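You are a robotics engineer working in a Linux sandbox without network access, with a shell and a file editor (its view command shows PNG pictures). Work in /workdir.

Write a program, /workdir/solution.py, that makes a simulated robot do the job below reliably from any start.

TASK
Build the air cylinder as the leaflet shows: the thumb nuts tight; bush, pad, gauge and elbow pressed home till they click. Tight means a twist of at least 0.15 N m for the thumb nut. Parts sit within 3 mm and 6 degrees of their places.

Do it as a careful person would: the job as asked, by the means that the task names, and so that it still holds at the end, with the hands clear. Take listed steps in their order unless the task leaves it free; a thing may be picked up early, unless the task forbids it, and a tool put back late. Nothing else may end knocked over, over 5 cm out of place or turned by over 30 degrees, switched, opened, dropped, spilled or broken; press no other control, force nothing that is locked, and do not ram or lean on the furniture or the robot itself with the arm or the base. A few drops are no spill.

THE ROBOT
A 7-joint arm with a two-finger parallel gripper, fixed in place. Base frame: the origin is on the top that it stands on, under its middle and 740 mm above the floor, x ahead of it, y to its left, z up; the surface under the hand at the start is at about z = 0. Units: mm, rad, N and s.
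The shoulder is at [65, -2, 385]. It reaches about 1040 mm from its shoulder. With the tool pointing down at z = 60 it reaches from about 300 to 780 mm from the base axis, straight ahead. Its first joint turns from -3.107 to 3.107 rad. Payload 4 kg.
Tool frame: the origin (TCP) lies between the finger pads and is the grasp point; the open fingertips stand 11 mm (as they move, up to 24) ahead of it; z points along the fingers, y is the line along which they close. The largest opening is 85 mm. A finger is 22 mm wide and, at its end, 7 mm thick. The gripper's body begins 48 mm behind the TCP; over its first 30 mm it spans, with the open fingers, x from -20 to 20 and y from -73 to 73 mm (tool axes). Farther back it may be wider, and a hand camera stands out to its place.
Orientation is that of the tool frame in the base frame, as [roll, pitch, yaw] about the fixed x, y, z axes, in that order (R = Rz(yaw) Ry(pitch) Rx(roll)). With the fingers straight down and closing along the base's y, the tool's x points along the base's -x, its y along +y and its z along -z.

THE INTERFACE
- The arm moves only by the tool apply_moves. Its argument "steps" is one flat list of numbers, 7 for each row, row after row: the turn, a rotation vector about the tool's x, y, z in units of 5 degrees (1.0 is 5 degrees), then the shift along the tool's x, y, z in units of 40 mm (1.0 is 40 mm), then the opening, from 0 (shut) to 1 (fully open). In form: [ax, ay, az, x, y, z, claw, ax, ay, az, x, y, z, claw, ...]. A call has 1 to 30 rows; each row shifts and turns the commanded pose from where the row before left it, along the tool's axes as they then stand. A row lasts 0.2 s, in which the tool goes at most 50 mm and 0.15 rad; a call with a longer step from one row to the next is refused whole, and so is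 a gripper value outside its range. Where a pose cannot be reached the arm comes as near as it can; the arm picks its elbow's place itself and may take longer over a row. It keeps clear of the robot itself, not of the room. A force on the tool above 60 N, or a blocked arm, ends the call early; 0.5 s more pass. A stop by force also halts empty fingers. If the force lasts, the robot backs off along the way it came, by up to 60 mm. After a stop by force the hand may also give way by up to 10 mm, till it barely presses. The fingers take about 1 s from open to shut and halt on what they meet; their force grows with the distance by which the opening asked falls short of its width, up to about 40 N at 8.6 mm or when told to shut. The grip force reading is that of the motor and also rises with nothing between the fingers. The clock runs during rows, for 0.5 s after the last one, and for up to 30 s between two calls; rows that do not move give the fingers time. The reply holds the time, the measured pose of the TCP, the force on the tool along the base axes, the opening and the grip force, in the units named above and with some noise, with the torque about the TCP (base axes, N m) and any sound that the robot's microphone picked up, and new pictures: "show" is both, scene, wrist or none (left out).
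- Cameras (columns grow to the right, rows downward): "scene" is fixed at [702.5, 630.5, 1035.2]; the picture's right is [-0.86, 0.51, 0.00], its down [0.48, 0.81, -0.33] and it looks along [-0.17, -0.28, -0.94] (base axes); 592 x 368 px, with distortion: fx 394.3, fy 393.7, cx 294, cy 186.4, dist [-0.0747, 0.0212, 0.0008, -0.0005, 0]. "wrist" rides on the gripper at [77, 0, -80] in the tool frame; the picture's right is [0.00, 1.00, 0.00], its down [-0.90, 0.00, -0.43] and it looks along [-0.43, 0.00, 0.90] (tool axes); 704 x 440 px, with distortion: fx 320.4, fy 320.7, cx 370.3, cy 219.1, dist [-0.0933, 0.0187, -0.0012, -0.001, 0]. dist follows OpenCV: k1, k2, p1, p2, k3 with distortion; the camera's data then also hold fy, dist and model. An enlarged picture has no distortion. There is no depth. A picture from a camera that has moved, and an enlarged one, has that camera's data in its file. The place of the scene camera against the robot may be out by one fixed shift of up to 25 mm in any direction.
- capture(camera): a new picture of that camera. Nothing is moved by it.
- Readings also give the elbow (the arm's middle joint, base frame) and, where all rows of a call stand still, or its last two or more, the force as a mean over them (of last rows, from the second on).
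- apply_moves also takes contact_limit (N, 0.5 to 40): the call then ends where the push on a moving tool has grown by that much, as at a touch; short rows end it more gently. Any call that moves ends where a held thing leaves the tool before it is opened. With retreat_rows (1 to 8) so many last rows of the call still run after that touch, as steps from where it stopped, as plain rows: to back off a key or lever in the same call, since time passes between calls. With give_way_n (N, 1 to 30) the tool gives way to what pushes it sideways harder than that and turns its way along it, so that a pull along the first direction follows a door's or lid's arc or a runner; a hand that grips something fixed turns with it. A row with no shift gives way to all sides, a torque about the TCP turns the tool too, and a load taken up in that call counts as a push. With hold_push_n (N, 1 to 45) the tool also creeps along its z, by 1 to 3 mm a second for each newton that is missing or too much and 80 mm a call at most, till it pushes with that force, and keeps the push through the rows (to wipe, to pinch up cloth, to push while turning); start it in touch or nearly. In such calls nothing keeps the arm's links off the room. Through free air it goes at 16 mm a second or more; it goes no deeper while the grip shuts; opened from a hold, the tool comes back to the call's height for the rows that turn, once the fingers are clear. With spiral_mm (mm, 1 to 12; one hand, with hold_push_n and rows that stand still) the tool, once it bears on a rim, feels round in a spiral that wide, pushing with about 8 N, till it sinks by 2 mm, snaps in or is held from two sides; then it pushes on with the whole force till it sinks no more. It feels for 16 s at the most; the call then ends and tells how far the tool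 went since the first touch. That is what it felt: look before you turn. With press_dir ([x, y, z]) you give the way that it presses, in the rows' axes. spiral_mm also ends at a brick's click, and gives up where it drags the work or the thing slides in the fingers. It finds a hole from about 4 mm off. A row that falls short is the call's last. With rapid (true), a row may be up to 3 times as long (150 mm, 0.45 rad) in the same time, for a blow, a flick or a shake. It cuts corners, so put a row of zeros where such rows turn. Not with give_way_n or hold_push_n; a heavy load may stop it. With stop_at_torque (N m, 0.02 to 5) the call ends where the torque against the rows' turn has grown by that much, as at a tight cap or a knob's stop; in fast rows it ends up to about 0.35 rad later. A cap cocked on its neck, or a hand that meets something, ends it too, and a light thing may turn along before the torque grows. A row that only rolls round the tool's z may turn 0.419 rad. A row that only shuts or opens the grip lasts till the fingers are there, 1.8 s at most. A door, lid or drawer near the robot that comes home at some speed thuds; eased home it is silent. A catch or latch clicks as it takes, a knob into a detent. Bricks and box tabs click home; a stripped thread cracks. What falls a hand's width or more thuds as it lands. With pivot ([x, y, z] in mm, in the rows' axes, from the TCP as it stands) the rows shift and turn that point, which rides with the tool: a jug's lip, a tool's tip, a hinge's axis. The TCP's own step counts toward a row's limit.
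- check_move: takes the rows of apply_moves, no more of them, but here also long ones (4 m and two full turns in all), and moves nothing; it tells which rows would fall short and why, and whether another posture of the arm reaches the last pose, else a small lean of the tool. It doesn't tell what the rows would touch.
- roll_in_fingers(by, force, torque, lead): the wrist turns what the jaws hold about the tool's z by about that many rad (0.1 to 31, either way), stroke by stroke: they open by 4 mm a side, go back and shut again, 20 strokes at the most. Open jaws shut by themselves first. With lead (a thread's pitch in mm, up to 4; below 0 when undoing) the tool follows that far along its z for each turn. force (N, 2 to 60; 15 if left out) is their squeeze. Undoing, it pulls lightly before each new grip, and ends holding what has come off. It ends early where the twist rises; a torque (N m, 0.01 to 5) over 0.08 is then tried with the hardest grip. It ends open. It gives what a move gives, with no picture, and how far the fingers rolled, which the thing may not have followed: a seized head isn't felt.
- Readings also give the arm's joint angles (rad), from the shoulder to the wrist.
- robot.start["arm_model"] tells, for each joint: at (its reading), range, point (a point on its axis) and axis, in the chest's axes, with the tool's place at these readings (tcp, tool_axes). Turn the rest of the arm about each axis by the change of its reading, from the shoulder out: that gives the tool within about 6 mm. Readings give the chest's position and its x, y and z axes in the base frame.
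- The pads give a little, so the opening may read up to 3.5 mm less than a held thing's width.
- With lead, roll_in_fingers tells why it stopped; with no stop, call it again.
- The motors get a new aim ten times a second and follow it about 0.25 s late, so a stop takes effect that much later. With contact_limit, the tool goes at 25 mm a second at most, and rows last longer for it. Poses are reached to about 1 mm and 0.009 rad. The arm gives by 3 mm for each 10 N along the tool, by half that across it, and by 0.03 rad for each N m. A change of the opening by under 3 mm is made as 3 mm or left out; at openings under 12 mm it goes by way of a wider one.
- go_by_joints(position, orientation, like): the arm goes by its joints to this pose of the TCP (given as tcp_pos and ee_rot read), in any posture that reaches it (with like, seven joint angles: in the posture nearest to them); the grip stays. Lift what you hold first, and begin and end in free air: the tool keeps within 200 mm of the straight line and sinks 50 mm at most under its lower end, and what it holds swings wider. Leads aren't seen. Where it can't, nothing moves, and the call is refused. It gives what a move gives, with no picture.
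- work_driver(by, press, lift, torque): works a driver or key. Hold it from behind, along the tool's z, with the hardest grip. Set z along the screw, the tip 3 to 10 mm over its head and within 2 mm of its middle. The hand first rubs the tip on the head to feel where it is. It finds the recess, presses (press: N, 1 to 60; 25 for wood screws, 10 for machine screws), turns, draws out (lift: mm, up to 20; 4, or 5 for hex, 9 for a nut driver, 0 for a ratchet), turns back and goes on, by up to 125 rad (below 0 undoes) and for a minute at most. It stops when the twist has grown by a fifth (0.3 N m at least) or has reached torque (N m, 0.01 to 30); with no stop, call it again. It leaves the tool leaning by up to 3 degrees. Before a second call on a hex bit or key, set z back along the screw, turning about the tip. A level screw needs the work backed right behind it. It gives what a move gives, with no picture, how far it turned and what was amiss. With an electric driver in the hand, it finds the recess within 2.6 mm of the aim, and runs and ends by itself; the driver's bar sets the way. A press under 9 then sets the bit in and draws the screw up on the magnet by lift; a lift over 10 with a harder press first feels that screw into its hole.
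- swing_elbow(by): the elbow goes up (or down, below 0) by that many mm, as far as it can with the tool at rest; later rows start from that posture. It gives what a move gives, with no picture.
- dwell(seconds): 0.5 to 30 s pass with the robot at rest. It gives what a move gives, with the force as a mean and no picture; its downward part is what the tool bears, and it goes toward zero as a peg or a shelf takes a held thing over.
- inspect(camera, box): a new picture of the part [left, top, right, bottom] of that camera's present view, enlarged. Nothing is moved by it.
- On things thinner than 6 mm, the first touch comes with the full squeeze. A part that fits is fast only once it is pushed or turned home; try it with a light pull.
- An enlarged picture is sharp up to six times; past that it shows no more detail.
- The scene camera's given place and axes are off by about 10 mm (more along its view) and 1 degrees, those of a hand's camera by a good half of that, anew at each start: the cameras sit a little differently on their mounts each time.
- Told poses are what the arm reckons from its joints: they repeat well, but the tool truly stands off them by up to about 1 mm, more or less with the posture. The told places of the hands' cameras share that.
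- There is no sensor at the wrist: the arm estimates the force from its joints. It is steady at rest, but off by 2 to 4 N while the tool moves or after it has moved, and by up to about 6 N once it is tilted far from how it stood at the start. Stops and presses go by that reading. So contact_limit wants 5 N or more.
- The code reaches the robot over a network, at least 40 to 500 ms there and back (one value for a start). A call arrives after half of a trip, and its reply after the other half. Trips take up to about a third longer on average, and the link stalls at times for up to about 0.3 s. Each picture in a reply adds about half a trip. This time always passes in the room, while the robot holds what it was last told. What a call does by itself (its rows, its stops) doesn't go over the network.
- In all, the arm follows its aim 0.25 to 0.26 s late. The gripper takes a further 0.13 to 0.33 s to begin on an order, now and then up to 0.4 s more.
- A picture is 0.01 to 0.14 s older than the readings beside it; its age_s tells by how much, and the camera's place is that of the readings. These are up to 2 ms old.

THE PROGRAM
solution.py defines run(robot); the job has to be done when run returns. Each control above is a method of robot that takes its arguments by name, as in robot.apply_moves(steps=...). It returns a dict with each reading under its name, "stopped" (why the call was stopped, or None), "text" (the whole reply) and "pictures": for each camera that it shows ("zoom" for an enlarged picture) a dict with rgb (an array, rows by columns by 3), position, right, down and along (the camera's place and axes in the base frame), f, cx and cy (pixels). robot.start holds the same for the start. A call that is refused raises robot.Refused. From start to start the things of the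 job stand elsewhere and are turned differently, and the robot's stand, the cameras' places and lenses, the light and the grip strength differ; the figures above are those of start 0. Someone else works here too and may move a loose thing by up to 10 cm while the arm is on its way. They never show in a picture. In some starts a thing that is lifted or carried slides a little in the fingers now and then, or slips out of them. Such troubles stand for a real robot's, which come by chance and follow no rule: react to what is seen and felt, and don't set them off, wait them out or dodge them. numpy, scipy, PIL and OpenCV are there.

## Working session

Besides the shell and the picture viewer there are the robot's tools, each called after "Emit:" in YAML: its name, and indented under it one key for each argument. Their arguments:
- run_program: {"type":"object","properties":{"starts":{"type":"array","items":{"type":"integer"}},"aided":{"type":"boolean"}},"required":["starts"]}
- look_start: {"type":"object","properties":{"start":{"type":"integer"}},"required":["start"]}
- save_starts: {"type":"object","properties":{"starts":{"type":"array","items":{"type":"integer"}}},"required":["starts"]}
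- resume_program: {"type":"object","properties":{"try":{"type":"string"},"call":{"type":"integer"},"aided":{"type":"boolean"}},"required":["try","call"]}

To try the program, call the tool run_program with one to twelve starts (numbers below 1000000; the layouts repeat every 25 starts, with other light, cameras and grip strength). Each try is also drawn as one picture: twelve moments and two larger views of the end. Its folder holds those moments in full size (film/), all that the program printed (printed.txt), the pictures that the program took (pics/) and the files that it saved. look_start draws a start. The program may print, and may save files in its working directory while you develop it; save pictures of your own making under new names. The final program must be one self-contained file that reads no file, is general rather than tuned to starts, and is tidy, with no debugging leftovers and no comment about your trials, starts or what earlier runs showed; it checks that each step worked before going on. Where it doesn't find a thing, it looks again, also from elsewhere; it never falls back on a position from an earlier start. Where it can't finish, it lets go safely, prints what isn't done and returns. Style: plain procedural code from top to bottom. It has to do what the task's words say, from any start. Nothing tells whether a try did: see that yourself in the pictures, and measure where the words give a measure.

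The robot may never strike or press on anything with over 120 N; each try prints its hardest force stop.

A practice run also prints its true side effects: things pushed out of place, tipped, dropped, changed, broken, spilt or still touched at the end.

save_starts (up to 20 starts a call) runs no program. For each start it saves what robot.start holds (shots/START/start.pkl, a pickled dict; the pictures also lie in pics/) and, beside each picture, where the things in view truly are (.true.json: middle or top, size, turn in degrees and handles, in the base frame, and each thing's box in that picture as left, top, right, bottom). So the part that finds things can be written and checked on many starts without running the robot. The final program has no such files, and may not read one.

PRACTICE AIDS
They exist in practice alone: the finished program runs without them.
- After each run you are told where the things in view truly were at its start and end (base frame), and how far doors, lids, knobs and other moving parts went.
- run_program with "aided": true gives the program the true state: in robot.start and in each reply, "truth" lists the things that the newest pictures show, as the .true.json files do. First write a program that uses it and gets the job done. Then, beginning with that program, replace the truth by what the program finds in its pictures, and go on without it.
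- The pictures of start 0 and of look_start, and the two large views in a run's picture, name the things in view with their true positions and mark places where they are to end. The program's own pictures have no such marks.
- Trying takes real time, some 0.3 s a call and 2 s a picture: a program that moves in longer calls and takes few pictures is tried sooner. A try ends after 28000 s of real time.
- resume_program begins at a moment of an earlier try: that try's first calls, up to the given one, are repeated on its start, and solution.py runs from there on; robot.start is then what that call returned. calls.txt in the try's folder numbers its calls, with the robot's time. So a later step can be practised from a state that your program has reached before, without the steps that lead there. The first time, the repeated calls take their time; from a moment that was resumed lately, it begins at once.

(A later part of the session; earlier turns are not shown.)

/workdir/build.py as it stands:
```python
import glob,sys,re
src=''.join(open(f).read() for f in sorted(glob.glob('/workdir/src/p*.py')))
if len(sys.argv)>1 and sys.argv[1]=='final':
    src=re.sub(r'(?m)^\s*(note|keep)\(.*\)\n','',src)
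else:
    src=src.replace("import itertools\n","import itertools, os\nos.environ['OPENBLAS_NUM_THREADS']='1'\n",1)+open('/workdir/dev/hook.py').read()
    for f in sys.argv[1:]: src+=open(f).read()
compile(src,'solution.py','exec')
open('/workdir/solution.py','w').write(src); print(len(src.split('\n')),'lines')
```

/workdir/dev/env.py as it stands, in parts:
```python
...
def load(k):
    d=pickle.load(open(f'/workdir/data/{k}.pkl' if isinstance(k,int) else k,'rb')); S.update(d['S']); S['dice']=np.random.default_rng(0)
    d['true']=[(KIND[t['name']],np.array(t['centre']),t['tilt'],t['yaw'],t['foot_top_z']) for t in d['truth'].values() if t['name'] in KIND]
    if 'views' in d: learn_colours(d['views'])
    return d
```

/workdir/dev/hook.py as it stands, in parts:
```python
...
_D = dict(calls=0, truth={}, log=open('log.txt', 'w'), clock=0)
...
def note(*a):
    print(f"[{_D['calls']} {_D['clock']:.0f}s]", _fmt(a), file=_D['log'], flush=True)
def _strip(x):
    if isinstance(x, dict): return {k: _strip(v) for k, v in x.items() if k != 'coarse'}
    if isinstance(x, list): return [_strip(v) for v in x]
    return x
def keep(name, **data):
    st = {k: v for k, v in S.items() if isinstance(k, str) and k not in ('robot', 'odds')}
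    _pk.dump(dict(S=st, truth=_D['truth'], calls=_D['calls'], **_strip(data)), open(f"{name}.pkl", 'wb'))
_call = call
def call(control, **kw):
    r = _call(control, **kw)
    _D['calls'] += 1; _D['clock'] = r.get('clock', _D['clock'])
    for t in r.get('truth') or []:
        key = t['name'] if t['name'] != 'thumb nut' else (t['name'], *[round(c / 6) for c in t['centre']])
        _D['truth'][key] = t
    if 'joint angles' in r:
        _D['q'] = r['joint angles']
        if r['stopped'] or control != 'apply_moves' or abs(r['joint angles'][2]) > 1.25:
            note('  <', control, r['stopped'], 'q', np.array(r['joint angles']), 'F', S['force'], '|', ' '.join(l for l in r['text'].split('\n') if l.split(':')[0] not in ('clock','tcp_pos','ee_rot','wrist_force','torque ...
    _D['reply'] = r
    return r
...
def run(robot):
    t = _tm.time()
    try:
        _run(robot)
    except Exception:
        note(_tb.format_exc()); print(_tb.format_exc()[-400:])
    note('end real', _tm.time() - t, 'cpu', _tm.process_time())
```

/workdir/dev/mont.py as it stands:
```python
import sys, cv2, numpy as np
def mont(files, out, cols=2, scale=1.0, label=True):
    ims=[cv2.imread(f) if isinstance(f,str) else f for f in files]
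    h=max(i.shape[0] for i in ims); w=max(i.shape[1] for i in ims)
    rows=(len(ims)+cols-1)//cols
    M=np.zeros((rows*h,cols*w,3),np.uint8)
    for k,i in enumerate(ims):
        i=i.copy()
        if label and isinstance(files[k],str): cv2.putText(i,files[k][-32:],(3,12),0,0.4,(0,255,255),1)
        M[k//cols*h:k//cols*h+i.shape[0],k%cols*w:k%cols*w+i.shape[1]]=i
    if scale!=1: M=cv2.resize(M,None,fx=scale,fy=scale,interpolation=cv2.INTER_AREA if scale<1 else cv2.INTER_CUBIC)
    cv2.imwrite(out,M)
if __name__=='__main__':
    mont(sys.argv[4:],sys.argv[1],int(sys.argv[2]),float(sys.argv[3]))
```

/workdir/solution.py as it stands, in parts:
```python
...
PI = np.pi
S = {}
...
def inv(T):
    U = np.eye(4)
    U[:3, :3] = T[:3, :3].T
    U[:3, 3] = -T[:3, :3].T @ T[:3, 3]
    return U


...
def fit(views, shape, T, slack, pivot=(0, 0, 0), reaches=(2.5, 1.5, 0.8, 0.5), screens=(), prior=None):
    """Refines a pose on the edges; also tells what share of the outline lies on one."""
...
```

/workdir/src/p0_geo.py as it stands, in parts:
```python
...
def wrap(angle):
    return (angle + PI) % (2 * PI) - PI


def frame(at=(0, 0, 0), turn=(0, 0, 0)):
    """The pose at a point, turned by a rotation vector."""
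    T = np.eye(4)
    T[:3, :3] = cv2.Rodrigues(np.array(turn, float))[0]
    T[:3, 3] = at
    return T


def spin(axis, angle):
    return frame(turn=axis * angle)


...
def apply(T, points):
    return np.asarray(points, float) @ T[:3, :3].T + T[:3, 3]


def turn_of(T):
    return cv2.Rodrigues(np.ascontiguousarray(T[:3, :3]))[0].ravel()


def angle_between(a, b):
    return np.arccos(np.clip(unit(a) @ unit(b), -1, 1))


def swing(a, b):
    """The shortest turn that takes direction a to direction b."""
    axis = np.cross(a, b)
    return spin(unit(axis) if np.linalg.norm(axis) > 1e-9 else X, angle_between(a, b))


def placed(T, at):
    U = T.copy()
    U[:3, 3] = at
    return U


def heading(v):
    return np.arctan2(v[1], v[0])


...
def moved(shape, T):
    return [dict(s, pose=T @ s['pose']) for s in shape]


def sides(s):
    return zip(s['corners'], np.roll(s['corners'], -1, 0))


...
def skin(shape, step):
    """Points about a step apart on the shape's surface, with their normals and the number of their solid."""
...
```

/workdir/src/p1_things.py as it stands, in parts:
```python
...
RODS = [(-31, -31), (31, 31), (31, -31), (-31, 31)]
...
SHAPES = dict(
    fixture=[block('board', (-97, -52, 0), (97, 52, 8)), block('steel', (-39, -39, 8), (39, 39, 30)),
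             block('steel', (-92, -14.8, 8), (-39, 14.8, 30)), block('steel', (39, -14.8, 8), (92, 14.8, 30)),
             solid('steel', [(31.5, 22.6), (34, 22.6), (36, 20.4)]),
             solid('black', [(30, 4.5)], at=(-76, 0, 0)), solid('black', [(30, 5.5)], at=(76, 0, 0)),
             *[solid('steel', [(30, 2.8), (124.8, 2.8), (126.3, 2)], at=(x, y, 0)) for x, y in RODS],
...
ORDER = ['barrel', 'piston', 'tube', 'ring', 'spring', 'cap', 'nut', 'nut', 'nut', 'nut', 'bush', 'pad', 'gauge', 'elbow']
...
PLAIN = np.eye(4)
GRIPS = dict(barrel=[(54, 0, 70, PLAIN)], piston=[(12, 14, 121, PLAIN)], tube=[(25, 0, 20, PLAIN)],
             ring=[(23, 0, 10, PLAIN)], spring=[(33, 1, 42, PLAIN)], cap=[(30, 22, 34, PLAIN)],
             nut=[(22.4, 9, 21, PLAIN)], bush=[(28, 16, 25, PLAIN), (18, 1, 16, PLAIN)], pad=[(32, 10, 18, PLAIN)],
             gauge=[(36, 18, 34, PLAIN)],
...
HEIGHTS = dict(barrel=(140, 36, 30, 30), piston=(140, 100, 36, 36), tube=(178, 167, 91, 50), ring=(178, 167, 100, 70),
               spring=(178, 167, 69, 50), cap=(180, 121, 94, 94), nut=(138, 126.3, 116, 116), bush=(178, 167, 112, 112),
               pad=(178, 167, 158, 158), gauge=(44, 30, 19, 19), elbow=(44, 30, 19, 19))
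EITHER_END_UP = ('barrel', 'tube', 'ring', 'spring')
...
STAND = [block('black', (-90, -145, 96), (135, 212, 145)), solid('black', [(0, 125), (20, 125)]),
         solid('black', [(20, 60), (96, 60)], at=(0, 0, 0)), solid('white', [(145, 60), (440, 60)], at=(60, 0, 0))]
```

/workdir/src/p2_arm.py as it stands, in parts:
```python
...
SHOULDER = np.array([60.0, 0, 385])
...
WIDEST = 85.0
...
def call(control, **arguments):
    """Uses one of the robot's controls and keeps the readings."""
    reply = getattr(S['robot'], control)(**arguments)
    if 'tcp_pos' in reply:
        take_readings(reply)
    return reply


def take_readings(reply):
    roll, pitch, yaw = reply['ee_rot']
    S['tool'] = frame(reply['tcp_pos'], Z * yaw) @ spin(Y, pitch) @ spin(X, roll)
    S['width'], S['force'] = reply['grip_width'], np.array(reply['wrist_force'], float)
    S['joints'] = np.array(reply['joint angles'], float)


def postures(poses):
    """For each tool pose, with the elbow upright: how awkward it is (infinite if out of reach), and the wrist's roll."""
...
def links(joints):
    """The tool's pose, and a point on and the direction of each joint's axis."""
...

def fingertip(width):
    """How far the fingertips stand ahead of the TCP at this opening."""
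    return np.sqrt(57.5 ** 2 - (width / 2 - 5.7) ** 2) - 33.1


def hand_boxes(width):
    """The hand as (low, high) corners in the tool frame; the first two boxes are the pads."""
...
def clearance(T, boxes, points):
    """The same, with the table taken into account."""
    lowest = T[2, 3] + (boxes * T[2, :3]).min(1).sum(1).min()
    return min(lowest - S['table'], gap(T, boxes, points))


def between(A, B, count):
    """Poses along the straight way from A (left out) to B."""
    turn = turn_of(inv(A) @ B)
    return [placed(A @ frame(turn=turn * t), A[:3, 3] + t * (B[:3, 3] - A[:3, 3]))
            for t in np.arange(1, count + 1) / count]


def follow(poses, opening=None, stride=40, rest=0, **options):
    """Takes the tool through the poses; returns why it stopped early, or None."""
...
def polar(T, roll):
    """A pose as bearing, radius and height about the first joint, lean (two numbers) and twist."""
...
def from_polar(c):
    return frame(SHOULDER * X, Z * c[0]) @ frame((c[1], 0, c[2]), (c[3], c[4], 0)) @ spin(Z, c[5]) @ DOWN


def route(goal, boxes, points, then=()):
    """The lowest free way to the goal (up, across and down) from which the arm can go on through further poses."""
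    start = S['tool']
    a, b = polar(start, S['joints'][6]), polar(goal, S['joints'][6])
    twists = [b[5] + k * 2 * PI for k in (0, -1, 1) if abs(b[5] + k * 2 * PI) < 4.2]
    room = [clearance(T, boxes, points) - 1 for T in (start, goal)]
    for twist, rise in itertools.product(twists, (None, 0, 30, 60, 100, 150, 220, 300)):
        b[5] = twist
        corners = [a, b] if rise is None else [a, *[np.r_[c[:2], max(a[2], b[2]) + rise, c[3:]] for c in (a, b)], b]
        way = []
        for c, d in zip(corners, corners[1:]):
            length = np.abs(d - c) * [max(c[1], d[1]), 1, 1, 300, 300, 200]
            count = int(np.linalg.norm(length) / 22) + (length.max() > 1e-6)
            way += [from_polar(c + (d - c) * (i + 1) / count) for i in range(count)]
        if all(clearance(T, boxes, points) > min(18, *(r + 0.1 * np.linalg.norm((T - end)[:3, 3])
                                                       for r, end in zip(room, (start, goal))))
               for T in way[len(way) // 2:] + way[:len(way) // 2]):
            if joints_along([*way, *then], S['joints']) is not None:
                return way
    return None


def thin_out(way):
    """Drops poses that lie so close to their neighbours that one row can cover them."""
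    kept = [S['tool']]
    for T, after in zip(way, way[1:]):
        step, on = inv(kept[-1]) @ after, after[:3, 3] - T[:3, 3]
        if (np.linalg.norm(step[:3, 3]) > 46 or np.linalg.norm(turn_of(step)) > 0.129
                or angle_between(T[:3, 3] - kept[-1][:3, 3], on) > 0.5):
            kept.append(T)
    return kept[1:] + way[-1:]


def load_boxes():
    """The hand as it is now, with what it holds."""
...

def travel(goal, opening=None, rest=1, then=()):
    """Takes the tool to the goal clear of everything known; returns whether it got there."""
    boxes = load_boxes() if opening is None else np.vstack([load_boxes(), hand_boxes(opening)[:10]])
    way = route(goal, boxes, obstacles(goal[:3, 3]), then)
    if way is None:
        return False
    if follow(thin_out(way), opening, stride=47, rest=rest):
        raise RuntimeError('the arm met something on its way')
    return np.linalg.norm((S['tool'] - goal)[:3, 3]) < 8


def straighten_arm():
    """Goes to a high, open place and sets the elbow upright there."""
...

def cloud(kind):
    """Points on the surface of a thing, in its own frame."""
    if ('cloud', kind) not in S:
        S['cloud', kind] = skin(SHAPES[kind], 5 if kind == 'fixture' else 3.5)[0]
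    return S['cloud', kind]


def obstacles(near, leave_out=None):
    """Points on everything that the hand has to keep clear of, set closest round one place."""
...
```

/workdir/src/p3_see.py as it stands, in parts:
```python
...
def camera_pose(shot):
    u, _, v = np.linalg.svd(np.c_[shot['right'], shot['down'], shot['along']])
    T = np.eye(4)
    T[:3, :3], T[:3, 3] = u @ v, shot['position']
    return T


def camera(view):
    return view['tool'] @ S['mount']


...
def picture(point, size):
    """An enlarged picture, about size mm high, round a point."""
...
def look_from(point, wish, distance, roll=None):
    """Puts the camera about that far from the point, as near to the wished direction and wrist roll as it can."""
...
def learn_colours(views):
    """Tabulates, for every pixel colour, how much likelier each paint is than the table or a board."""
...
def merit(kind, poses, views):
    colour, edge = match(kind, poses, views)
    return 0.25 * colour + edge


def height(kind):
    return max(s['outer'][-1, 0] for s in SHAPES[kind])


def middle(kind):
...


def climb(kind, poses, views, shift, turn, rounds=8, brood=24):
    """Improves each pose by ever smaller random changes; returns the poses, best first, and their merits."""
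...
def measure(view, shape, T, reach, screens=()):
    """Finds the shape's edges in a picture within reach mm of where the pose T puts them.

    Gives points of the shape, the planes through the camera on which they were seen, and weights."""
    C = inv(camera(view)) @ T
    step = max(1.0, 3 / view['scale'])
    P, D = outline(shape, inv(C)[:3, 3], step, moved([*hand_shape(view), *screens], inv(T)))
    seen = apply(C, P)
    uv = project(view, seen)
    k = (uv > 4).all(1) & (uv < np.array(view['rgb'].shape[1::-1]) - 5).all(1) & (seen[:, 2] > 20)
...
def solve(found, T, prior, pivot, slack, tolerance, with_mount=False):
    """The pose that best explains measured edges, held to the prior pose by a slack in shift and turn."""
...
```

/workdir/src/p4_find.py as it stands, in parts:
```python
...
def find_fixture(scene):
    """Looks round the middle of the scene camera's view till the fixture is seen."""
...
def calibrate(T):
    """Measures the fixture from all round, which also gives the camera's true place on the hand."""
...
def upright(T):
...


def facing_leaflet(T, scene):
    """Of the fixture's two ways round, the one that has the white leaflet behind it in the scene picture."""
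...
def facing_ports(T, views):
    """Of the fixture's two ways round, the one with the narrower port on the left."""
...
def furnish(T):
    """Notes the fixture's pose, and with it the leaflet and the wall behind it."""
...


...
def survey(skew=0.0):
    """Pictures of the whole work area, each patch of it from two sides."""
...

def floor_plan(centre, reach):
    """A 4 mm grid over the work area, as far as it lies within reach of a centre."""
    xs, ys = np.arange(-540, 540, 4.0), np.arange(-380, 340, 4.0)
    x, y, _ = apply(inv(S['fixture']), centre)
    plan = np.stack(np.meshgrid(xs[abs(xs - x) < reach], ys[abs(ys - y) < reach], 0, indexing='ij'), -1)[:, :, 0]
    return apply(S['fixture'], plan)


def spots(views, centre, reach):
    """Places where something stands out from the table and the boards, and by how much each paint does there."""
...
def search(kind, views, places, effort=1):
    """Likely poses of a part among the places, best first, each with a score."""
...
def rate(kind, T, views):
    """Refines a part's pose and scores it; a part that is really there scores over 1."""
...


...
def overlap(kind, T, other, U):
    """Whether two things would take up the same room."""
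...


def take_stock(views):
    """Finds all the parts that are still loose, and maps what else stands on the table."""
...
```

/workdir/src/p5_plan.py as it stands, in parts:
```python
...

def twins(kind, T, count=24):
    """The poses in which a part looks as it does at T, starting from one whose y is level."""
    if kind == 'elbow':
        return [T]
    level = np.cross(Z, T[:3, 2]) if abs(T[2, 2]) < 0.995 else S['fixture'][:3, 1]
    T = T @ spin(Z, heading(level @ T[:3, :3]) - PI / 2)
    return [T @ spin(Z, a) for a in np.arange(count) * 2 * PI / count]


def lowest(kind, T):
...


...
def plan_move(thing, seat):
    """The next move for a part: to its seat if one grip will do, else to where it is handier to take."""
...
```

```bash
cd /workdir && python3 - <<'E'
p='/workdir/src/p5_plan.py'; s=open(p).read()
s=s.replace('''def twins(kind, T, count=24):
    """The poses in which a part looks as it does at T, starting from one whose y is level."""
    if kind == 'elbow':
        return [T]
    level = np.cross(Z, T[:3, 2]) if abs(T[2, 2]) < 0.995 else S['fixture'][:3, 1]
    T = T @ spin(Z, heading(level @ T[:3, :3]) - PI / 2)
''','''def twins(kind, T):
    """The poses in which a part looks as it does at T; for a round part, starting from one whose y is level."""
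    count = dict(cap=4, elbow=1).get(kind, 24)
    if count == 24:
        level = np.cross(Z, T[:3, 2]) if abs(T[2, 2]) < 0.995 else S['fixture'][:3, 1]
        T = T @ spin(Z, heading(level @ T[:3, :3]) - PI / 2)
''')
open(p,'w').write(s)
p='/workdir/src/p1_things.py'; s=open(p).read()
s=s.replace("spring=[(33, 1, 42, PLAIN)], cap=[(30, 22, 34, PLAIN)],","spring=[(33, 1, 42, PLAIN)],\n             cap=[(30, 22, 34, spin(Z, a)) for a in (0, PI / 6, PI / 3)],")
open(p,'w').write(s)
p='/workdir/src/p2_arm.py'; s=open(p).read()
s=s.replace("""    if 'tcp_pos' in reply:
        take_readings(reply)
""","""    if 'tcp_pos' in reply:
        take_readings(reply)
    S['told'] += reply['text']
""")
open(p,'w').write(s)
E
cat > src/p6_hand.py <<'E'
# ---------------------------------------------------------------- looking closely

def two_views(point, size):
    """Pictures of a point from two sides."""
    views, inward = [], heading(SHOULDER - point)
    sides_ = (-0.9, 0.9) if wrap(heading(S['tool'][:3, 3] - point) - inward) < 0 else (0.9, -0.9)
    for side, slope in zip(sides_, (0.85, 0.5)):
        if look_from(point, Z + slope * spin(Z, inward + side)[:3, 0], 170 + 0.6 * size):
            views.append(picture(point, size))
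    return views


def settled(kind, T, views):
    """The pose with its better end up, and set exactly on end if it nearly is."""
    if kind in EITHER_END_UP and T[2, 2] < 0:
        T = T @ frame(height(kind) * Z, PI * X)
    if abs(T[2, 2]) > np.cos(0.03 + 1.2 / np.ptp(cloud(kind), axis=0).max()):
        centre = apply(T, middle(kind))
        T = frame(centre) @ swing(T[:3, 2], Z * np.sign(T[2, 2])) @ frame(-centre) @ T
        T = fit(views, SHAPES[kind], T, (2, 2, 2, 1e-4, 1e-4, 0.1), middle(kind), (0.8, 0.5))[0]
    return T


def locate(thing):
    """Measures a loose part where it was last seen, or finds it near there; returns whether it did."""
    kind, point = thing['kind'], apply(thing['pose'], Z * height(thing['kind']) / 2)
    others = [t for t in S['things'] if t is not thing]
    for size, reach in ((70 + height(kind), 30 + height(kind) / 2), (340, 170)):
        views = two_views(point, size)
        if not views:
            continue
        found = search(kind, views, spots(views, point, reach), 3) + [rate(kind, thing['pose'], views)]
        found = [f for f in found if not any(overlap(kind, f[1], t['kind'], t['pose']) for t in others)]
        score, T = max(found, key=lambda f: f[0], default=(0, None))
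        keep(f"locate{_D['calls']}", views=views, kind=kind, found=found)
        note('locate', kind, size, [round(float(f[0]), 2) for f in sorted(found, key=lambda f: -f[0])[:4]])
        if score > 1.0:
            thing['pose'] = settled(kind, T, views)
            note('  at', thing['pose'][:3, 3], 'tilt', np.degrees(angle_between(T[:3, 2], Z)), 'low', lowest(kind, thing['pose']), 'moved', apply(T, Z * height(kind) / 2) - point)
            if reach < 170 and np.linalg.norm(apply(T, Z * height(kind) / 2) - point) < 25:
                return True
            return locate(thing)
    return False


def measure_load():
    """Measures how the held part sits in the fingers; returns the picture, or None if the part is not there."""
    thing = S['held']
    kind, grip = thing['kind'], thing['grip']
    view = picture(apply(S['tool'] @ grip, Z * height(kind) / 2), 75 + 0.8 * np.ptp(cloud(kind), axis=0).max())
    own = dict(view, tool=np.eye(4))
    slack = (2, 0.2, 1.5, 0.004, 0.05, 0.1 if kind == 'cap' else 0.004)
    pivot = apply(inv(grip), Z * (fingertip(S['width']) - 6))
    first = fit([own], SHAPES[kind], grip, slack, pivot)
    guess = climb(kind, np.array([grip] * 8), [own], (3, 0.3, 4), (0.01, 0.15, 0.1 if kind == 'cap' else 0.01), 12)[0][0]
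    second = fit([own], SHAPES[kind], guess, slack, pivot)
    T, agreement = second if second[1] > first[1] + 0.06 else first
    keep(f"load{_D['calls']}", views=[view], kind=kind, grip=grip, found=T)
    note('load', kind, first[1], second[1], 'shift', apply(T, pivot) - apply(grip, pivot), 'turn', np.degrees(turn_of(T @ inv(grip))), 'w', S['width'])
    if agreement < 0.25:
        return None
    thing['grip'] = T
    return view


def built():
    """The fixture with the parts that are fitted."""
    return [s for t in S['things'] if t['fitted'] for s in moved(SHAPES[t['kind']], t['pose'])]


def drift(views, screens=()):
    """The small shift that puts the fixture and what is fitted to it where these pictures show them."""
    T, agreement = fit(views, built(), np.eye(4), (1, 1, 0.3, 1e-4, 1e-4, 1e-4), S['fixture'][:3, 3], (1.5, 0.8, 0.5), screens)
    note('drift', apply(T, S['fixture'][:3, 3]) - S['fixture'][:3, 3], agreement)
    return T


# ---------------------------------------------------------------- taking and leaving

def raised(T, by):
    return frame(by * Z) @ T


def set_opening(opening):
    follow([], opening, rest=1)


def pick(thing, move):
    """Grips the part and lifts it; returns whether it is in the hand."""
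    kind, take = thing['kind'], move['take']
    before = take['tool'] @ frame(-60 * Z)
    if not travel(before, take['opening'], 2, between(before, take['tool'], 3)):
        note('no way to', before[:3, 3])
        return False
    view = picture(apply(take['pose'], Z * height(kind) / 2), 60 + np.ptp(cloud(kind), axis=0).max())
    T, agreement = fit([view], SHAPES[kind], take['pose'], (2, 2, 0.2, 1e-3, 1e-3, 1e-3), middle(kind))
    shift = (T - take['pose'])[:3, 3]
    note('pick', kind, 'agree', agreement, 'merit', merit(kind, T[None], [view])[0], 'shift', shift, 'open', take['opening'])
    if agreement < 0.3 or np.linalg.norm(shift) > 3:
        return False
    goal = frame(shift) @ take['tool']
    follow([goal @ frame(-25 * Z)], rest=1)
    follow([goal], rest=1, contact_limit=8)
    short = (inv(S['tool']) @ goal)[2, 3]
    if short > 2.5:
        tips = [(x, y, fingertip(S['width'])) for x in (-8, 0, 8) for y in (-S['width'] / 2 - 4, S['width'] / 2 + 4)]
        S['clutter'] = np.vstack([S['clutter'], apply(S['tool'], tips)])
        follow([before])
        return False
    grip = inv(take['tool']) @ take['pose']
    grip[[0, 2], 3] = (inv(S['tool']) @ frame(shift) @ take['pose'])[[0, 2], 3]
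    set_opening(0)
    note('gripped', S['width'], 'of', move['width'], 'off', (inv(goal) @ S['tool'])[:3, 3], _D['reply']['finger_force'])
    if not -4.5 < S['width'] - move['width'] < 2.5:
        set_opening(take['opening'])
        follow([before])
        return False
    S['held'], thing['grip'] = thing, grip
    follow([raised(S['tool'], 25), raised(S['tool'], 25) @ frame(-30 * Z)], stride=15)
    return True


def let_go(opening, by):
    """Opens the fingers, notes where the part was left, and raises the hand."""
    thing, S['held'] = S['held'], None
    thing['pose'] = S['tool'] @ thing['grip']
    set_opening(opening)
    follow([raised(S['tool'], 12)], stride=6)
    follow([raised(S['tool'], by)])


def steer(goal):
    """Brings the tool to a pose close by as exactly as the arm allows."""
    for _ in range(3):
        follow([goal], stride=15, rest=1)
        if np.linalg.norm((S['tool'] - goal)[:3, 3]) < 0.45:
            break


def put_down(thing, leave):
    """Sets the held part on the table."""
    above = raised(leave['tool'], 25)
    if not travel(above, None, 2, [leave['tool']]):
        raise RuntimeError('there is no way to put the part down')
    measure_load()
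    goal = leave['pose'] @ inv(thing['grip'])
    steer(raised(goal, 10))
    follow([raised(goal, -0.5)], rest=1, contact_limit=6)
    let_go(leave['opening'], 50)


def insert(thing, leave, seat):
    """Lines the held part up over its seat and lowers it till it meets something; returns how high its foot then is."""
    kind = thing['kind']
    arrives, enters, stops, _ = HEIGHTS[kind]
    pose = raised(leave['pose'], -stops)
    if not travel(raised(pose, arrives) @ inv(thing['grip']), None, 1, [leave['tool']]):
        raise RuntimeError('there is no way to the cylinder')
    for attempt in range(6):
        if attempt == 0 and arrives > enters + 20:
            measure_load()
        steer(raised(pose, enters + 7) @ inv(thing['grip']))
        view = measure_load()
        here = drift([view], moved(SHAPES[kind], S['tool'] @ thing['grip'])) @ pose
        here = frame(0.25 * attempt * spin(Z, 2.4 * attempt)[:3, 0]) @ here
        steer(raised(here, enters + 4) @ inv(thing['grip']))
        note('lined', (S['tool'] @ thing['grip'] - raised(here, enters + 4))[:3, 3], 'F', S['force'])
        follow([raised(here, stops - 1) @ inv(thing['grip'])], stride=5, rest=1, contact_limit=8)
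        level = (inv(here) @ S['tool'] @ thing['grip'])[2, 3]
        note('lowered to', level, 'of', stops, 'off', (S['tool'] @ thing['grip'] - here)[:2, 3], 'F', S['force'])
        if level < max(stops + 1.5, enters - 3):
            break
    return level


E
cat > src/p9_run.py <<'E'
# ---------------------------------------------------------------- the job

def prepare(robot):
    """Finds the fixture and measures the camera's place on the hand."""
    S.clear()
    lens = robot.start['pictures']['wrist']
    take_readings(robot.start)
    mount = inv(S['tool']) @ camera_pose(lens)
    S.update({'told mount': mount}, robot=robot, arm=robot.start['arm_model'], lens=lens, mount=mount, opening=WIDEST,
             held=None, things=[], mistaken=[], told='', room=skin(STAND, 12)[0], clutter=np.zeros((0, 3)), table=280,
             dice=np.random.default_rng(0))
    follow([placed(S['tool'], [*S['tool'][:2, 3], max(370, S['tool'][2, 3])])])
    scene = robot.start['pictures']['scene']
    furnish(facing_leaflet(upright(find_fixture(scene)), scene))
    straighten_arm()
    S['table'] = 150
    furnish(facing_ports(*calibrate(S['fixture'])))
    S['things'] = [dict(kind='fixture', pose=S['fixture'], fitted=True)]


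def seat_of(kind):
    count = sum(t['kind'] == 'nut' and t['fitted'] for t in S['things'])
    x, y = RODS[count] if kind == 'nut' else dict(gauge=(-76, 0), elbow=(76, 0)).get(kind, (0, 0))
    return S['fixture'] @ frame((x, y, HEIGHTS[kind][3]))


def fit_part(kind):
    seat = seat_of(kind)
    for attempt in range(8):
        thing = next(t for t in S['things'] if t['kind'] == kind and not t['fitted'])
        if not locate(thing):
            raise RuntimeError('lost')
        move = plan_move(thing, seat)
        note('plan', move['to'], move['cost'], [round(np.degrees(angle_between(move[k]['tool'][:3, 2], -Z))) for k in ('take', 'leave')])
        if not pick(thing, move):
            continue
        if move['to'] not in ('seat', 'port'):
            put_down(thing, move['leave'])
            continue
        level = insert(thing, move['leave'], seat)
        keep(f"in_{kind}{_D['calls']}", move=move)
        if kind in ('nut', 'bush', 'pad', 'gauge', 'elbow'):
            raise RuntimeError('stop')
        let_go(move['leave']['opening'], HEIGHTS[kind][0] - level + 20)
        thing.update(pose=seat, fitted=True)
        return


def run(robot):
    prepare(robot)
    views = survey()
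    learn_colours(views)
    take_stock(views)
    S['table'] = 0
    keep('survey', views=views)
    for kind in ORDER:
        fit_part(kind)
        keep(f"done_{kind}{_D['calls']}")
E
python3 - <<'E'
p='/workdir/dev/hook.py'; s=open(p).read()
s=s.replace("if isinstance(k, str) and k not in ('robot', 'odds')}","if isinstance(k, str) and k not in ('robot', 'odds', 'told') and (k not in ('room', 'clutter', 'bare', 'lens') or not name.startswith(('locate', 'load', 'check')))}")
s=s.replace("    _pk.dump(dict(S=st, truth=_D['truth'], calls=_D['calls'], **_strip(data))","    st['odds_views'] = None\n    if not name.startswith(('locate', 'load', 'check')): st['odds'] = S.get('odds')\n    _pk.dump(dict(S=st, truth=_D['truth'], calls=_D['calls'], **_strip(data))")
s=s.replace("if r['stopped'] or control != 'apply_moves' or abs(r['joint angles'][2]) > 1.25:","if r['stopped'] or control != 'apply_moves' or abs(r['joint angles'][2]) > 1.25 or 'sound' in r['text'] or 'click' in r['text']:")
open(p,'w').write(s)
E
python3 build.py
```

```text
1498 lines
```

Emit:
run_program:
  starts: [0,4]

```text
start 0: the program ran to its end; ended at 486 s after 138 calls; force stops 0; side effects: ac tube is still touched; picture: runs/020_start0/film.png
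truly, at the start (base frame, mm): clear barrel middle [521.0, 133.0, 35.0], turned -90.0 degrees; piston middle [798.0, 55.0, 66.0], turned -43.0 degrees; stop tube middle [876.0, 296.0, 10.0], turned 59.0 degrees; bumper ring middle [557.0, 364.0, 5.0], turned 72.0 degrees; return spring middle [696.0, 105.0, 31.0], turned -17.0 degrees; front cap middle [450.0, 405.0, 17.0], turned -122.0 degrees; thumb nut middle [532.0, 498.0, 11.0], turned -58.0 degrees; thumb nut middle [584.0, 414.0, 11.0], turned 93.0 degrees; thumb nut middle [382.0, 203.0, 20.0], turned -153.0 degrees; thumb nut middle [447.0, 147.0, 11.0], turned -96.0 degrees; guide bush middle [454.0, 207.0, 13.0], turned 7.0 degrees; rod pad middle [272.0, 97.0, 10.0], turned 77.0 degrees; small gauge middle [243.0, 315.0, 26.0], turned -80.0 degrees; port elbow middle [367.0, 111.0, 9.0], turned -49.0 degrees; nut board middle [308.0, 263.0, 11.0], turned 180.0 degrees
truly, at the end (base frame, mm): clear barrel middle [521.0, 133.0, 35.0], turned -90.0 degrees; piston middle [798.0, 55.0, 66.0], turned -43.0 degrees; stop tube middle [861.0, 292.0, 59.0], turned 59.0 degrees; bumper ring middle [557.0, 364.0, 5.0], turned 72.0 degrees; front cap middle [450.0, 405.0, 17.0], turned -122.0 degrees; thumb nut middle [532.0, 498.0, 11.0], turned -58.0 degrees; thumb nut middle [584.0, 414.0, 11.0], turned 93.0 degrees; thumb nut middle [382.0, 203.0, 20.0], turned -153.0 degrees; thumb nut middle [447.0, 147.0, 11.0], turned -96.0 degrees; guide bush middle [454.0, 207.0, 13.0], turned 7.0 degrees; rod pad middle [272.0, 97.0, 10.0], turned 77.0 degrees; small gauge middle [243.0, 315.0, 26.0], turned -80.0 degrees; port elbow middle [367.0, 111.0, 9.0], turned -49.0 degrees; red coil cap middle [945.0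, 295.0, 16.0], turned 180.0 degrees; bronze silencer middle [945.0, 353.0, 29.0], turned 180.0 degrees; solenoid coil middle [959.0, 233.0, 22.0], turned 180.0 degrees
all last):
  File "solution.py", line 1494, in run
    _run(robot)
    ~~~~^^^^^^^
  File "solution.py", line 1456, in run
    fit_part(kind)
    ~~~~~~~~^^^^^^
  File "solution.py", line 1439, in fit_part
    level = insert(thing, move['leave'], seat)
  File "solution.py", line 1382, in insert
    raise RuntimeError('there is no way to the cylinder')
RuntimeError: there is no way to the cylinder

start 4: the program ran to its end; ended at 240 s after 82 calls; force stops 0; side effects: ac barrel is still touched; picture: runs/020_start4/film.png
truly, at the start (base frame, mm): clear barrel middle [407.0, 53.0, 35.0], turned -34.0 degrees; piston middle [256.0, 206.0, 75.0], turned 138.0 degrees; stop tube middle [218.0, 455.0, 10.0], turned -1.0 degrees; bumper ring middle [150.0, 448.0, 5.0], turned -165.0 degrees; return spring middle [439.0, 432.0, 22.0], turned -142.0 degrees; front cap middle [601.0, 12.0, 17.0], turned 80.0 degrees; thumb nut middle [481.0, 192.0, 11.0], turned 140.0 degrees; thumb nut middle [677.0, 280.0, 20.0], turned 70.0 degrees; thumb nut middle [517.0, 385.0, 11.0], turned -130.0 degrees; thumb nut middle [557.0, 106.0, 11.0], turned 106.0 degrees; guide bush middle [351.0, 322.0, 21.0], turned -37.0 degrees; rod pad middle [572.0, 433.0, 10.0], turned -156.0 degrees; small gauge middle [744.0, 343.0, 17.0], turned -63.0 degrees; port elbow middle [704.0, 213.0, 18.0], turned 68.0 degrees; piston board middle [198.0, 287.0, 14.0], turned 0.0 degrees; air cylinder leaflet middle [409.0, 589.0, 133.0], turned -1.0 degrees
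truly, at the end (base frame, mm): clear barrel middle [360.0, 8.0, 89.0], turned -34.0 degrees; piston middle [256.0, 206.0, 75.0], turned 138.0 degrees; stop tube middle [218.0, 455.0, 10.0], turned -1.0 degrees; bumper ring middle [150.0, 448.0, 5.0], turned -165.0 degrees; return spring middle [439.0, 432.0, 22.0], turned -142.0 degrees; front cap middle [601.0, 12.0, 17.0], turned 80.0 degrees; thumb nut middle [481.0, 192.0, 11.0], turned 140.0 degrees; thumb nut middle [677.0, 280.0, 20.0], turned 70.0 degrees; thumb nut middle [517.0, 385.0, 11.0], turned -130.0 degrees; guide bush middle [351.0, 322.0, 21.0], turned -37.0 degrees; rod pad middle [572.0, 433.0, 10.0], turned -156.0 degrees; small gauge middle [744.0, 343.0, 17.0], turned -63.0 degrees; port elbow middle [704.0, 213.0, 18.0], turned 68.0 degrees; piston board middle [198.0, 287.0, 14.0], turned 0.0 degrees; nut board middle [642.0, 287.0, 11.0], turned 0.0 degrees; red coil cap middle [5.0, 255.0, 16.0], turned 0.0 degrees
all last):
  File "solution.py", line 1494, in run
    _run(robot)
    ~~~~^^^^^^^
  File "solution.py", line 1456, in run
    fit_part(kind)
    ~~~~~~~~^^^^^^
  File "solution.py", line 1439, in fit_part
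    level = insert(thing, move['leave'], seat)
  File "solution.py", line 1382, in insert
    raise RuntimeError('there is no way to the cylinder')
RuntimeError: there is no way to the cylinder
```

```bash
cd /workdir && grep -v "stock\|view\|^  File\|^    " runs/020_start0/log.txt | cut -c1-260; grep -v "stock\|view\|^  File\|^    " runs/020_start4/log.txt | cut -c1-200|tail -9
```

```text
[3 5s] fixture [526.  270.3  -4.7] 0.70
[3 5s] white 123.18 95.28
[5 14s]   < go_by_joints None q [ 0.5  0.4 -0.1  1.6  0.   1.1 -0. ] F [-0.8  1.1 -1.8] | 
[18 56s] ports 0.84 0.18
[55 162s] locate barrel 140.00 [1.08, 1.07]
[55 162s]   at [520.2 133.1  -0.9] tilt 0.07 low -0.92 moved [-0.1  0.1 -0.6]
[55 162s] plan seat 0.99 [0, 0]
[55 162s] no way to [520.2 133.1  94.4]
[60 183s] locate barrel 140.00 [1.14, 1.08, 1.05]
[60 183s]   at [520.1 133.1   0.6] tilt 0.21 low 0.65 moved [-0.1 -0.2  1.1]
[60 183s] plan seat 0.99 [0, 0]
[60 183s] no way to [520.1 133.1  96. ]
[66 206s] locate barrel 140.00 [1.12, 1.08, 1.04]
[66 206s]   at [520.  133.2   0.3] tilt 0.15 low 0.32 moved [ 0.  -0.  -0.8]
[66 206s] plan seat 0.99 [0, 0]
[66 206s] no way to [520.  133.2  95.6]
[72 230s] locate barrel 140.00 [1.2, 1.18, 1.06]
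[72 230s]   at [520.2 133.2   0.3] tilt 0.23 low 0.27 moved [ 0.2 -0.1 -0.2]
[72 230s] plan seat 0.99 [0, 0]
[72 230s] no way to [520.2 133.2  95.6]
[78 253s] locate barrel 140.00 [1.11, 1.1]
[78 253s]   at [520.3 133.    0. ] tilt 0.18 low 0.03 moved [ 0.2 -0.3 -0.7]
[78 253s] plan seat 0.99 [0, 0]
[78 253s] no way to [520.3 133.   95.3]
[84 277s] locate barrel 140.00 [1.1, 1.09, 0.99]
[84 277s]   at [520.1 133.1   0.5] tilt 0.22 low 0.47 moved [-0.1 -0.1  0. ]
[84 277s] plan seat 0.99 [0, 0]
[84 277s] no way to [520.1 133.1  95.8]
[90 300s] locate barrel 140.00 [1.19, 1.11]
[90 300s]   at [520.4 133.4   0.2] tilt 0.24 low 0.22 moved [ 0.3  0.2 -0.4]
[90 300s] plan seat 0.99 [0, 0]
[90 300s] no way to [520.4 133.4  95.5]
[96 324s] locate barrel 140.00 [1.15, 1.11, 1.09]
[96 324s]   at [520.2 133.   -0.4] tilt 0.13 low -0.36 moved [-0.2 -0.4 -0.7]
[96 324s] plan seat 0.99 [0, 0]
[96 324s] no way to [520.2 133.   95. ]
[100 340s] locate piston 201.00 [1.49, 1.46]
[100 340s]   at [798.1  54.8   0.6] tilt 0.33 low 0.62 moved [ 0.3 -0.  -0.1]
[100 340s] plan 0 1.46 [15, 15]
[100 340s] no way to [781.8  64.3 145.1]
[104 358s] locate piston 201.00 [1.54, 1.5]
[104 358s]   at [798.   55.    0.5] tilt 0.25 low 0.45 moved [-0.1  0.2 -0.2]
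[104 358s] plan 0 1.46 [15, 15]
[104 358s] no way to [781.7  64.5 145. ]
[108 375s] locate piston 201.00 [1.55, 1.53]
[108 375s]   at [798.   54.9   0.3] tilt 0.17 low 0.32 moved [ 0.  -0.2 -0.2]
[108 375s] plan 0 1.46 [15, 15]
[108 375s] no way to [781.8  64.4 144.8]
[112 392s] locate piston 201.00 [1.53, 1.51]
[112 392s]   at [798.3  55.1   0.4] tilt 0.23 low 0.42 moved [0.2 0.2 0.1]
[112 392s] plan 0 1.46 [15, 15]
[112 392s] no way to [782.   64.6 144.9]
[116 409s] locate piston 201.00 [1.53, 1.53]
[116 409s]   at [798.3  54.9   0.1] tilt 0.30 low 0.08 moved [-0.1 -0.2 -0.4]
[116 409s] plan 0 1.46 [15, 15]
[116 409s] no way to [782.   64.4 144.6]
[120 426s] locate piston 201.00 [1.51, 1.5]
[120 426s]   at [798.2  55.    0.2] tilt 0.29 low 0.18 moved [-0.   0.1  0.1]
[120 426s] plan 0 1.46 [15, 15]
[120 426s] no way to [781.9  64.4 144.7]
[124 443s] locate piston 201.00 [1.53, 1.52]
[124 443s]   at [798.5  55.1   0.2] tilt 0.30 low 0.16 moved [ 0.2  0.1 -0. ]
[124 443s] plan 0 1.46 [15, 15]
[124 443s] no way to [782.2  64.6 144.7]
[128 460s] locate piston 201.00 [1.52, 1.52]
[128 460s]   at [798.2  54.9   0.7] tilt 0.23 low 0.69 moved [-0.3 -0.2  0.4]
[128 460s] plan 0 1.45 [15, 15]
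[128 460s] no way to [781.9  64.4 145.2]
[132 471s] locate tube 90.00 [1.62, 1.59]
[132 471s]   at [875.7 296.1  -0. ] tilt 1.32 low -0.02 moved [-0.1  0.1  0.5]
[132 471s] plan seat 3.16 [30, 30]
[134 475s] pick tube agree 0.92 merit 0.87 shift [ 0.4 -0.2 -0.4] open 39
[137 483s] gripped 24.00 of 25 off [ 0.1  0.3 -0.5] 39.70
[138 485s] Traceback (most recent call last):
RuntimeError: there is no way to the cylinder

[138 485s] end real 417.17 cpu 56.76
[76 227s] locate barrel 140.00 [1.09, 1.09]
[76 227s]   at [352.1   8.   -0.6] tilt 0.13 low -0.63 moved [-0.1  0.1 -0.1]
[76 227s] plan seat 1.44 [15, 15]
[78 233s] pick barrel agree 0.71 merit 0.53 shift [-0.5  0.3 -0.6] open 68
[81 239s] gripped 53.90 of 54 off [ 0.8 -0.2 -0.2] 42.50
[82 240s] Traceback (most recent call last):
RuntimeError: there is no way to the cylinder

[82 240s] end real 258.59 cpu 60.35
```

```bash
cd /workdir && cat >> dev/env.py <<'E'
def state(run,name):
    run=glob.glob(f'/workdir/runs/{run}*')[0] if not run.startswith('/') else run
    base=sorted(glob.glob(run+'/survey.pkl')+glob.glob(run+'/done_*.pkl'))
    if base: S.update(pickle.load(open(base[0],'rb'))['S'])
    d=pickle.load(open(f'{run}/{name}.pkl','rb')); S.update(d['S']); S['dice']=np.random.default_rng(0); S['told']=''
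    return d
E
cat > dev/i1.py <<'E'
exec(open('/workdir/dev/env.py').read())
for nm,kind in(('locate55','barrel'),('locate100','piston')):
  d=state('020_start0',nm)
  th=next(t for t in S['things'] if t['kind']==kind); th['pose']=settled(kind,th['pose'],d['views'])
  m=plan_move(th,seat_of(kind)); take=m['take']; before=take['tool']@frame(-60*Z)
  boxes=np.vstack([load_boxes(),hand_boxes(take['opening'])[:10]]); P=obstacles(before[:3,3])
  print(S['joints'],postures(before),clearance(before,boxes,P),clearance(S['tool'],boxes,P),[round(clearance(raised(before,z),boxes,P),1) for z in (10,20,40,80,160)])
  _j=joints_along
  def joints_along(w,q):
    r=_j(w,q); print('  ja',len(w),r, _j(w[:-3],q)); return r
  print(route(before,boxes,P,between(before,take['tool'],3)) is None); joints_along=_j
E
python3 dev/i1.py
```

```text
[ 1.22  0.78  0.31  2.22  1.33  0.5  -2.67] (array([0.]), array([0.5])) 12.100403 40.0 [np.float32(12.2), np.float32(12.2), np.float32(12.2), np.float32(13.3), np.float32(16.1)]
  ja 20 None None
True
[ 0.33  1.02  0.55  0.75 -0.39  1.27 -1.97] (array([0.]), array([-0.79])) 5.4576597 40.0 [np.float32(4.9), np.float32(5.0), np.float32(5.5), np.float32(8.3), np.float32(39.3)]
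True
```

```bash
cd /workdir && python3 - <<'E'
p='/workdir/src/p2_arm.py'; s=open(p).read()
a=s.index("def route("); b=s.index("def thin_out(")
s=s[:a]+'''def route(goal, boxes, points, then=None):
    """The lowest free way to the goal (up, across and down) from which the arm can go straight on to a further pose."""
    start = S['tool']
    a, b = polar(start, S['joints'][6]), polar(goal, S['joints'][6])
    twists = [b[5] + k * 2 * PI for k in (0, -1, 1) if abs(b[5] + k * 2 * PI) < 4.2]
    ends = [(T, min(0.6 * room, room - 0.5)) for T in (start, goal) for room in [clearance(T, boxes, points)]]
    onward = [] if then is None else between(goal, then, 1 + int(np.linalg.norm((then - goal)[:3, 3]) / 20))

    def free(T):
        away = [room + 0.25 * np.linalg.norm((T - end)[:2, 3]) + 30 * np.linalg.norm((T - end)[:3, :3]) for end, room in ends]
        return clearance(T, boxes, points) > min(18, *away)

    for twist, rise in itertools.product(twists, (None, 0, 30, 60, 100, 150, 220, 300)):
        b[5] = twist
        corners = [a, b] if rise is None else [a, *[np.r_[c[:2], max(a[2], b[2]) + rise, c[3:]] for c in (a, b)], b]
        way = []
        for c, d in zip(corners, corners[1:]):
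            length = np.abs(d - c) * [max(c[1], d[1]), 1, 1, 300, 300, 200]
            count = int(np.linalg.norm(length) / 22) + (length.max() > 1e-6)
            way += [from_polar(c + (d - c) * (i + 1) / count) for i in range(count)]
        if all(map(free, way[len(way) // 2:] + way[:len(way) // 2])) and arm_follows(way + onward):
            return way
    return None


'''+s[b:]
a=s.index("def joints_along("); b=s.index("def fingertip(")
s=s[:a]+'''def arm_follows(way):
    """Whether the arm, going the way with the least joint motion, keeps within its joints' ranges and its elbow clear."""
    joints, (low, high) = S['joints'], np.transpose(S['arm']['range'])
    for goal in way:
        for _ in range(2):
            T, points, axes = links(joints)
            J = np.c_[np.cross(axes, T[:3, 3] - points), axes].T
            step = J.T @ np.linalg.solve(J @ J.T + 1e-6 * np.eye(6), np.r_[(goal - T)[:3, 3], turn_of(goal @ inv(T))])
            joints = joints + step
        if (joints < low + 0.05).any() or (joints > high - 0.05).any() or abs(step).max() > 0.05:
            note('    limit', joints, abs(step).max())
            return False
        if abs(joints[2]) > max(1.3, abs(S['joints'][2]) + 0.1):
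            note('    swivel', joints)
            return False
        if min(((S['room'] - p) ** 2).sum(1).min() for p in (points[3], (points[3] + points[5]) / 2)) < 85 ** 2:
            note('    elbow', joints)
            return False
    return True


'''+s[b:]
a=s.index("def travel("); b=s.index("def cloud(")
s=s[:a]+'''def travel(goal, opening=None, rest=1, then=None):
    """Takes the tool to the goal clear of everything known; returns whether it got there."""
    boxes = load_boxes() if opening is None else np.vstack([load_boxes(), hand_boxes(opening)[:10]])
    way = route(goal, boxes, obstacles(goal[:3, 3]), then)
    if way is None:
        return False
    if follow(thin_out(way), opening, stride=47, rest=rest):
        raise RuntimeError('the arm met something on its way')
    return np.linalg.norm((S['tool'] - goal)[:3, 3]) < 8


def reach(goal, opening=None, rest=1, then=None):
    """Travels to the goal, if need be by way of an upright posture."""
    if travel(goal, opening, rest, then):
        return True
    straighten_arm()
    return travel(goal, opening, rest, then)


def straighten_arm():
    """Goes to a high, open place in front of the fixture and sets the elbow upright there."""
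    bearing = heading(apply(S['fixture'], (0, -100, 0)) - SHOULDER)
    for twist in (0, np.sign(S['joints'][6]), S['joints'][6]):
        T = from_polar([bearing, 470, 380, 0, 0, twist])
        if travel(T) or twist == S['joints'][6] and clearance(S['tool'], load_boxes(), obstacles(T[:3, 3])) > 39:
            like = [bearing, 0.45, 0, 1.35, 0, 1.33, twist]
            try:
                call('go_by_joints', position=T[:3, 3].tolist(), orientation=[PI, 0, float(heading(T[:3, 0]))],
                     like=[float(q) for q in like])
            except S['robot'].Refused:
                call('swing_elbow', by=200)
            return


'''+s[b:]
open(p,'w').write(s)
p='/workdir/src/p6_hand.py'; s=open(p).read()
s=s.replace("travel(before, take['opening'], 2, between(before, take['tool'], 3))","reach(before, take['opening'], 2, take['tool'])")
s=s.replace("travel(above, None, 2, [leave['tool']])","reach(above, None, 2, leave['tool'])")
s=s.replace("travel(raised(pose, arrives) @ inv(thing['grip']), None, 1, [leave['tool']])","reach(raised(pose, arrives) @ inv(thing['grip']), None, 1, leave['tool'])")
s=s.replace("for size, reach in ((70","for size, radius in ((70").replace("spots(views, point, reach)","spots(views, point, radius)").replace("if reach < 170","if radius < 170")
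a=s.index("def two_views("); b=s.index("def settled(")
s=s[:a]+'''def two_views(point, size):
    """Pictures of a point from two sides."""
    views, outward = [], heading(point - SHOULDER)
    side = 1 if S['joints'][6] > 0 else -1
    bearing = outward + side * (0.8 if np.linalg.norm(point[:2]) < 700 else 1.5)
    for slope in (0.8, 0.45):
        if look_from(point, Z + slope * spin(Z, bearing)[:3, 0], 170 + 0.6 * size):
            views.append(picture(point, size))
            bearing = heading(camera(views[-1])[:3, 3] - point)
        bearing -= np.sign(wrap(bearing - outward) + 1e-9) * (1.7 if np.linalg.norm(point[:2]) < 700 else -1.7)
    return views


'''+s[b:]
open(p,'w').write(s)
for p in ('p3_see','p4_find'):
    s=open(f'/workdir/src/{p}.py').read()
    import re
    s=re.sub(r'\breach\b(?! mm| of a)','span',s) if p=='p3_see' else s.replace('centre, reach)','centre, radius)').replace('< reach]','< radius]').replace('within reach of a centre','within a radius of a centre')
    s=s.replace('within reach mm','within span mm').replace('reaches','spans')
    open(f'/workdir/src/{p}.py','w').write(s)
p='/workdir/dev/i1.py'; s=open(p).read()
s=s[:s.index("  _j=joints_along")]+"  note=print; print(route(before,boxes,P,take['tool']) is None)\n"
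open(p,'w').write(s)
E
python3 dev/i1.py; grep -n "reach\b" src/p3* src/p4*
```

```text
[ 1.22  0.78  0.31  2.22  1.33  0.5  -2.67] (array([0.]), array([0.5])) 12.100403 40.0 [np.float32(12.2), np.float32(12.2), np.float32(12.2), np.float32(13.3), np.float32(16.1)]
False
[ 0.33  1.02  0.55  0.75 -0.39  1.27 -1.97] (array([0.]), array([-0.79])) 5.4576597 40.0 [np.float32(4.9), np.float32(5.0), np.float32(5.5), np.float32(8.3), np.float32(39.3)]
False
```

```bash
cd /workdir && python3 - <<'E'
p='/workdir/src/p9_run.py'; s=open(p).read()
s=s.replace("for attempt in range(8):","for attempt in range(4):").replace("""        thing.update(pose=seat, fitted=True)
        return
""","""        thing.update(pose=seat, fitted=True)
        views = two_views(apply(seat, Z * height(kind) / 2), 150)
        keep(f"check_{kind}", views=views)
        return
    raise RuntimeError('gave up')
""")
open(p,'w').write(s)
p='/workdir/dev/hook.py'; s=open(p).read()
s=s.replace("print(_tb.format_exc()[-400:])","print(_tb.format_exc()[-100:])")
open(p,'w').write(s)
E
python3 build.py
```

```text
1520 lines
```

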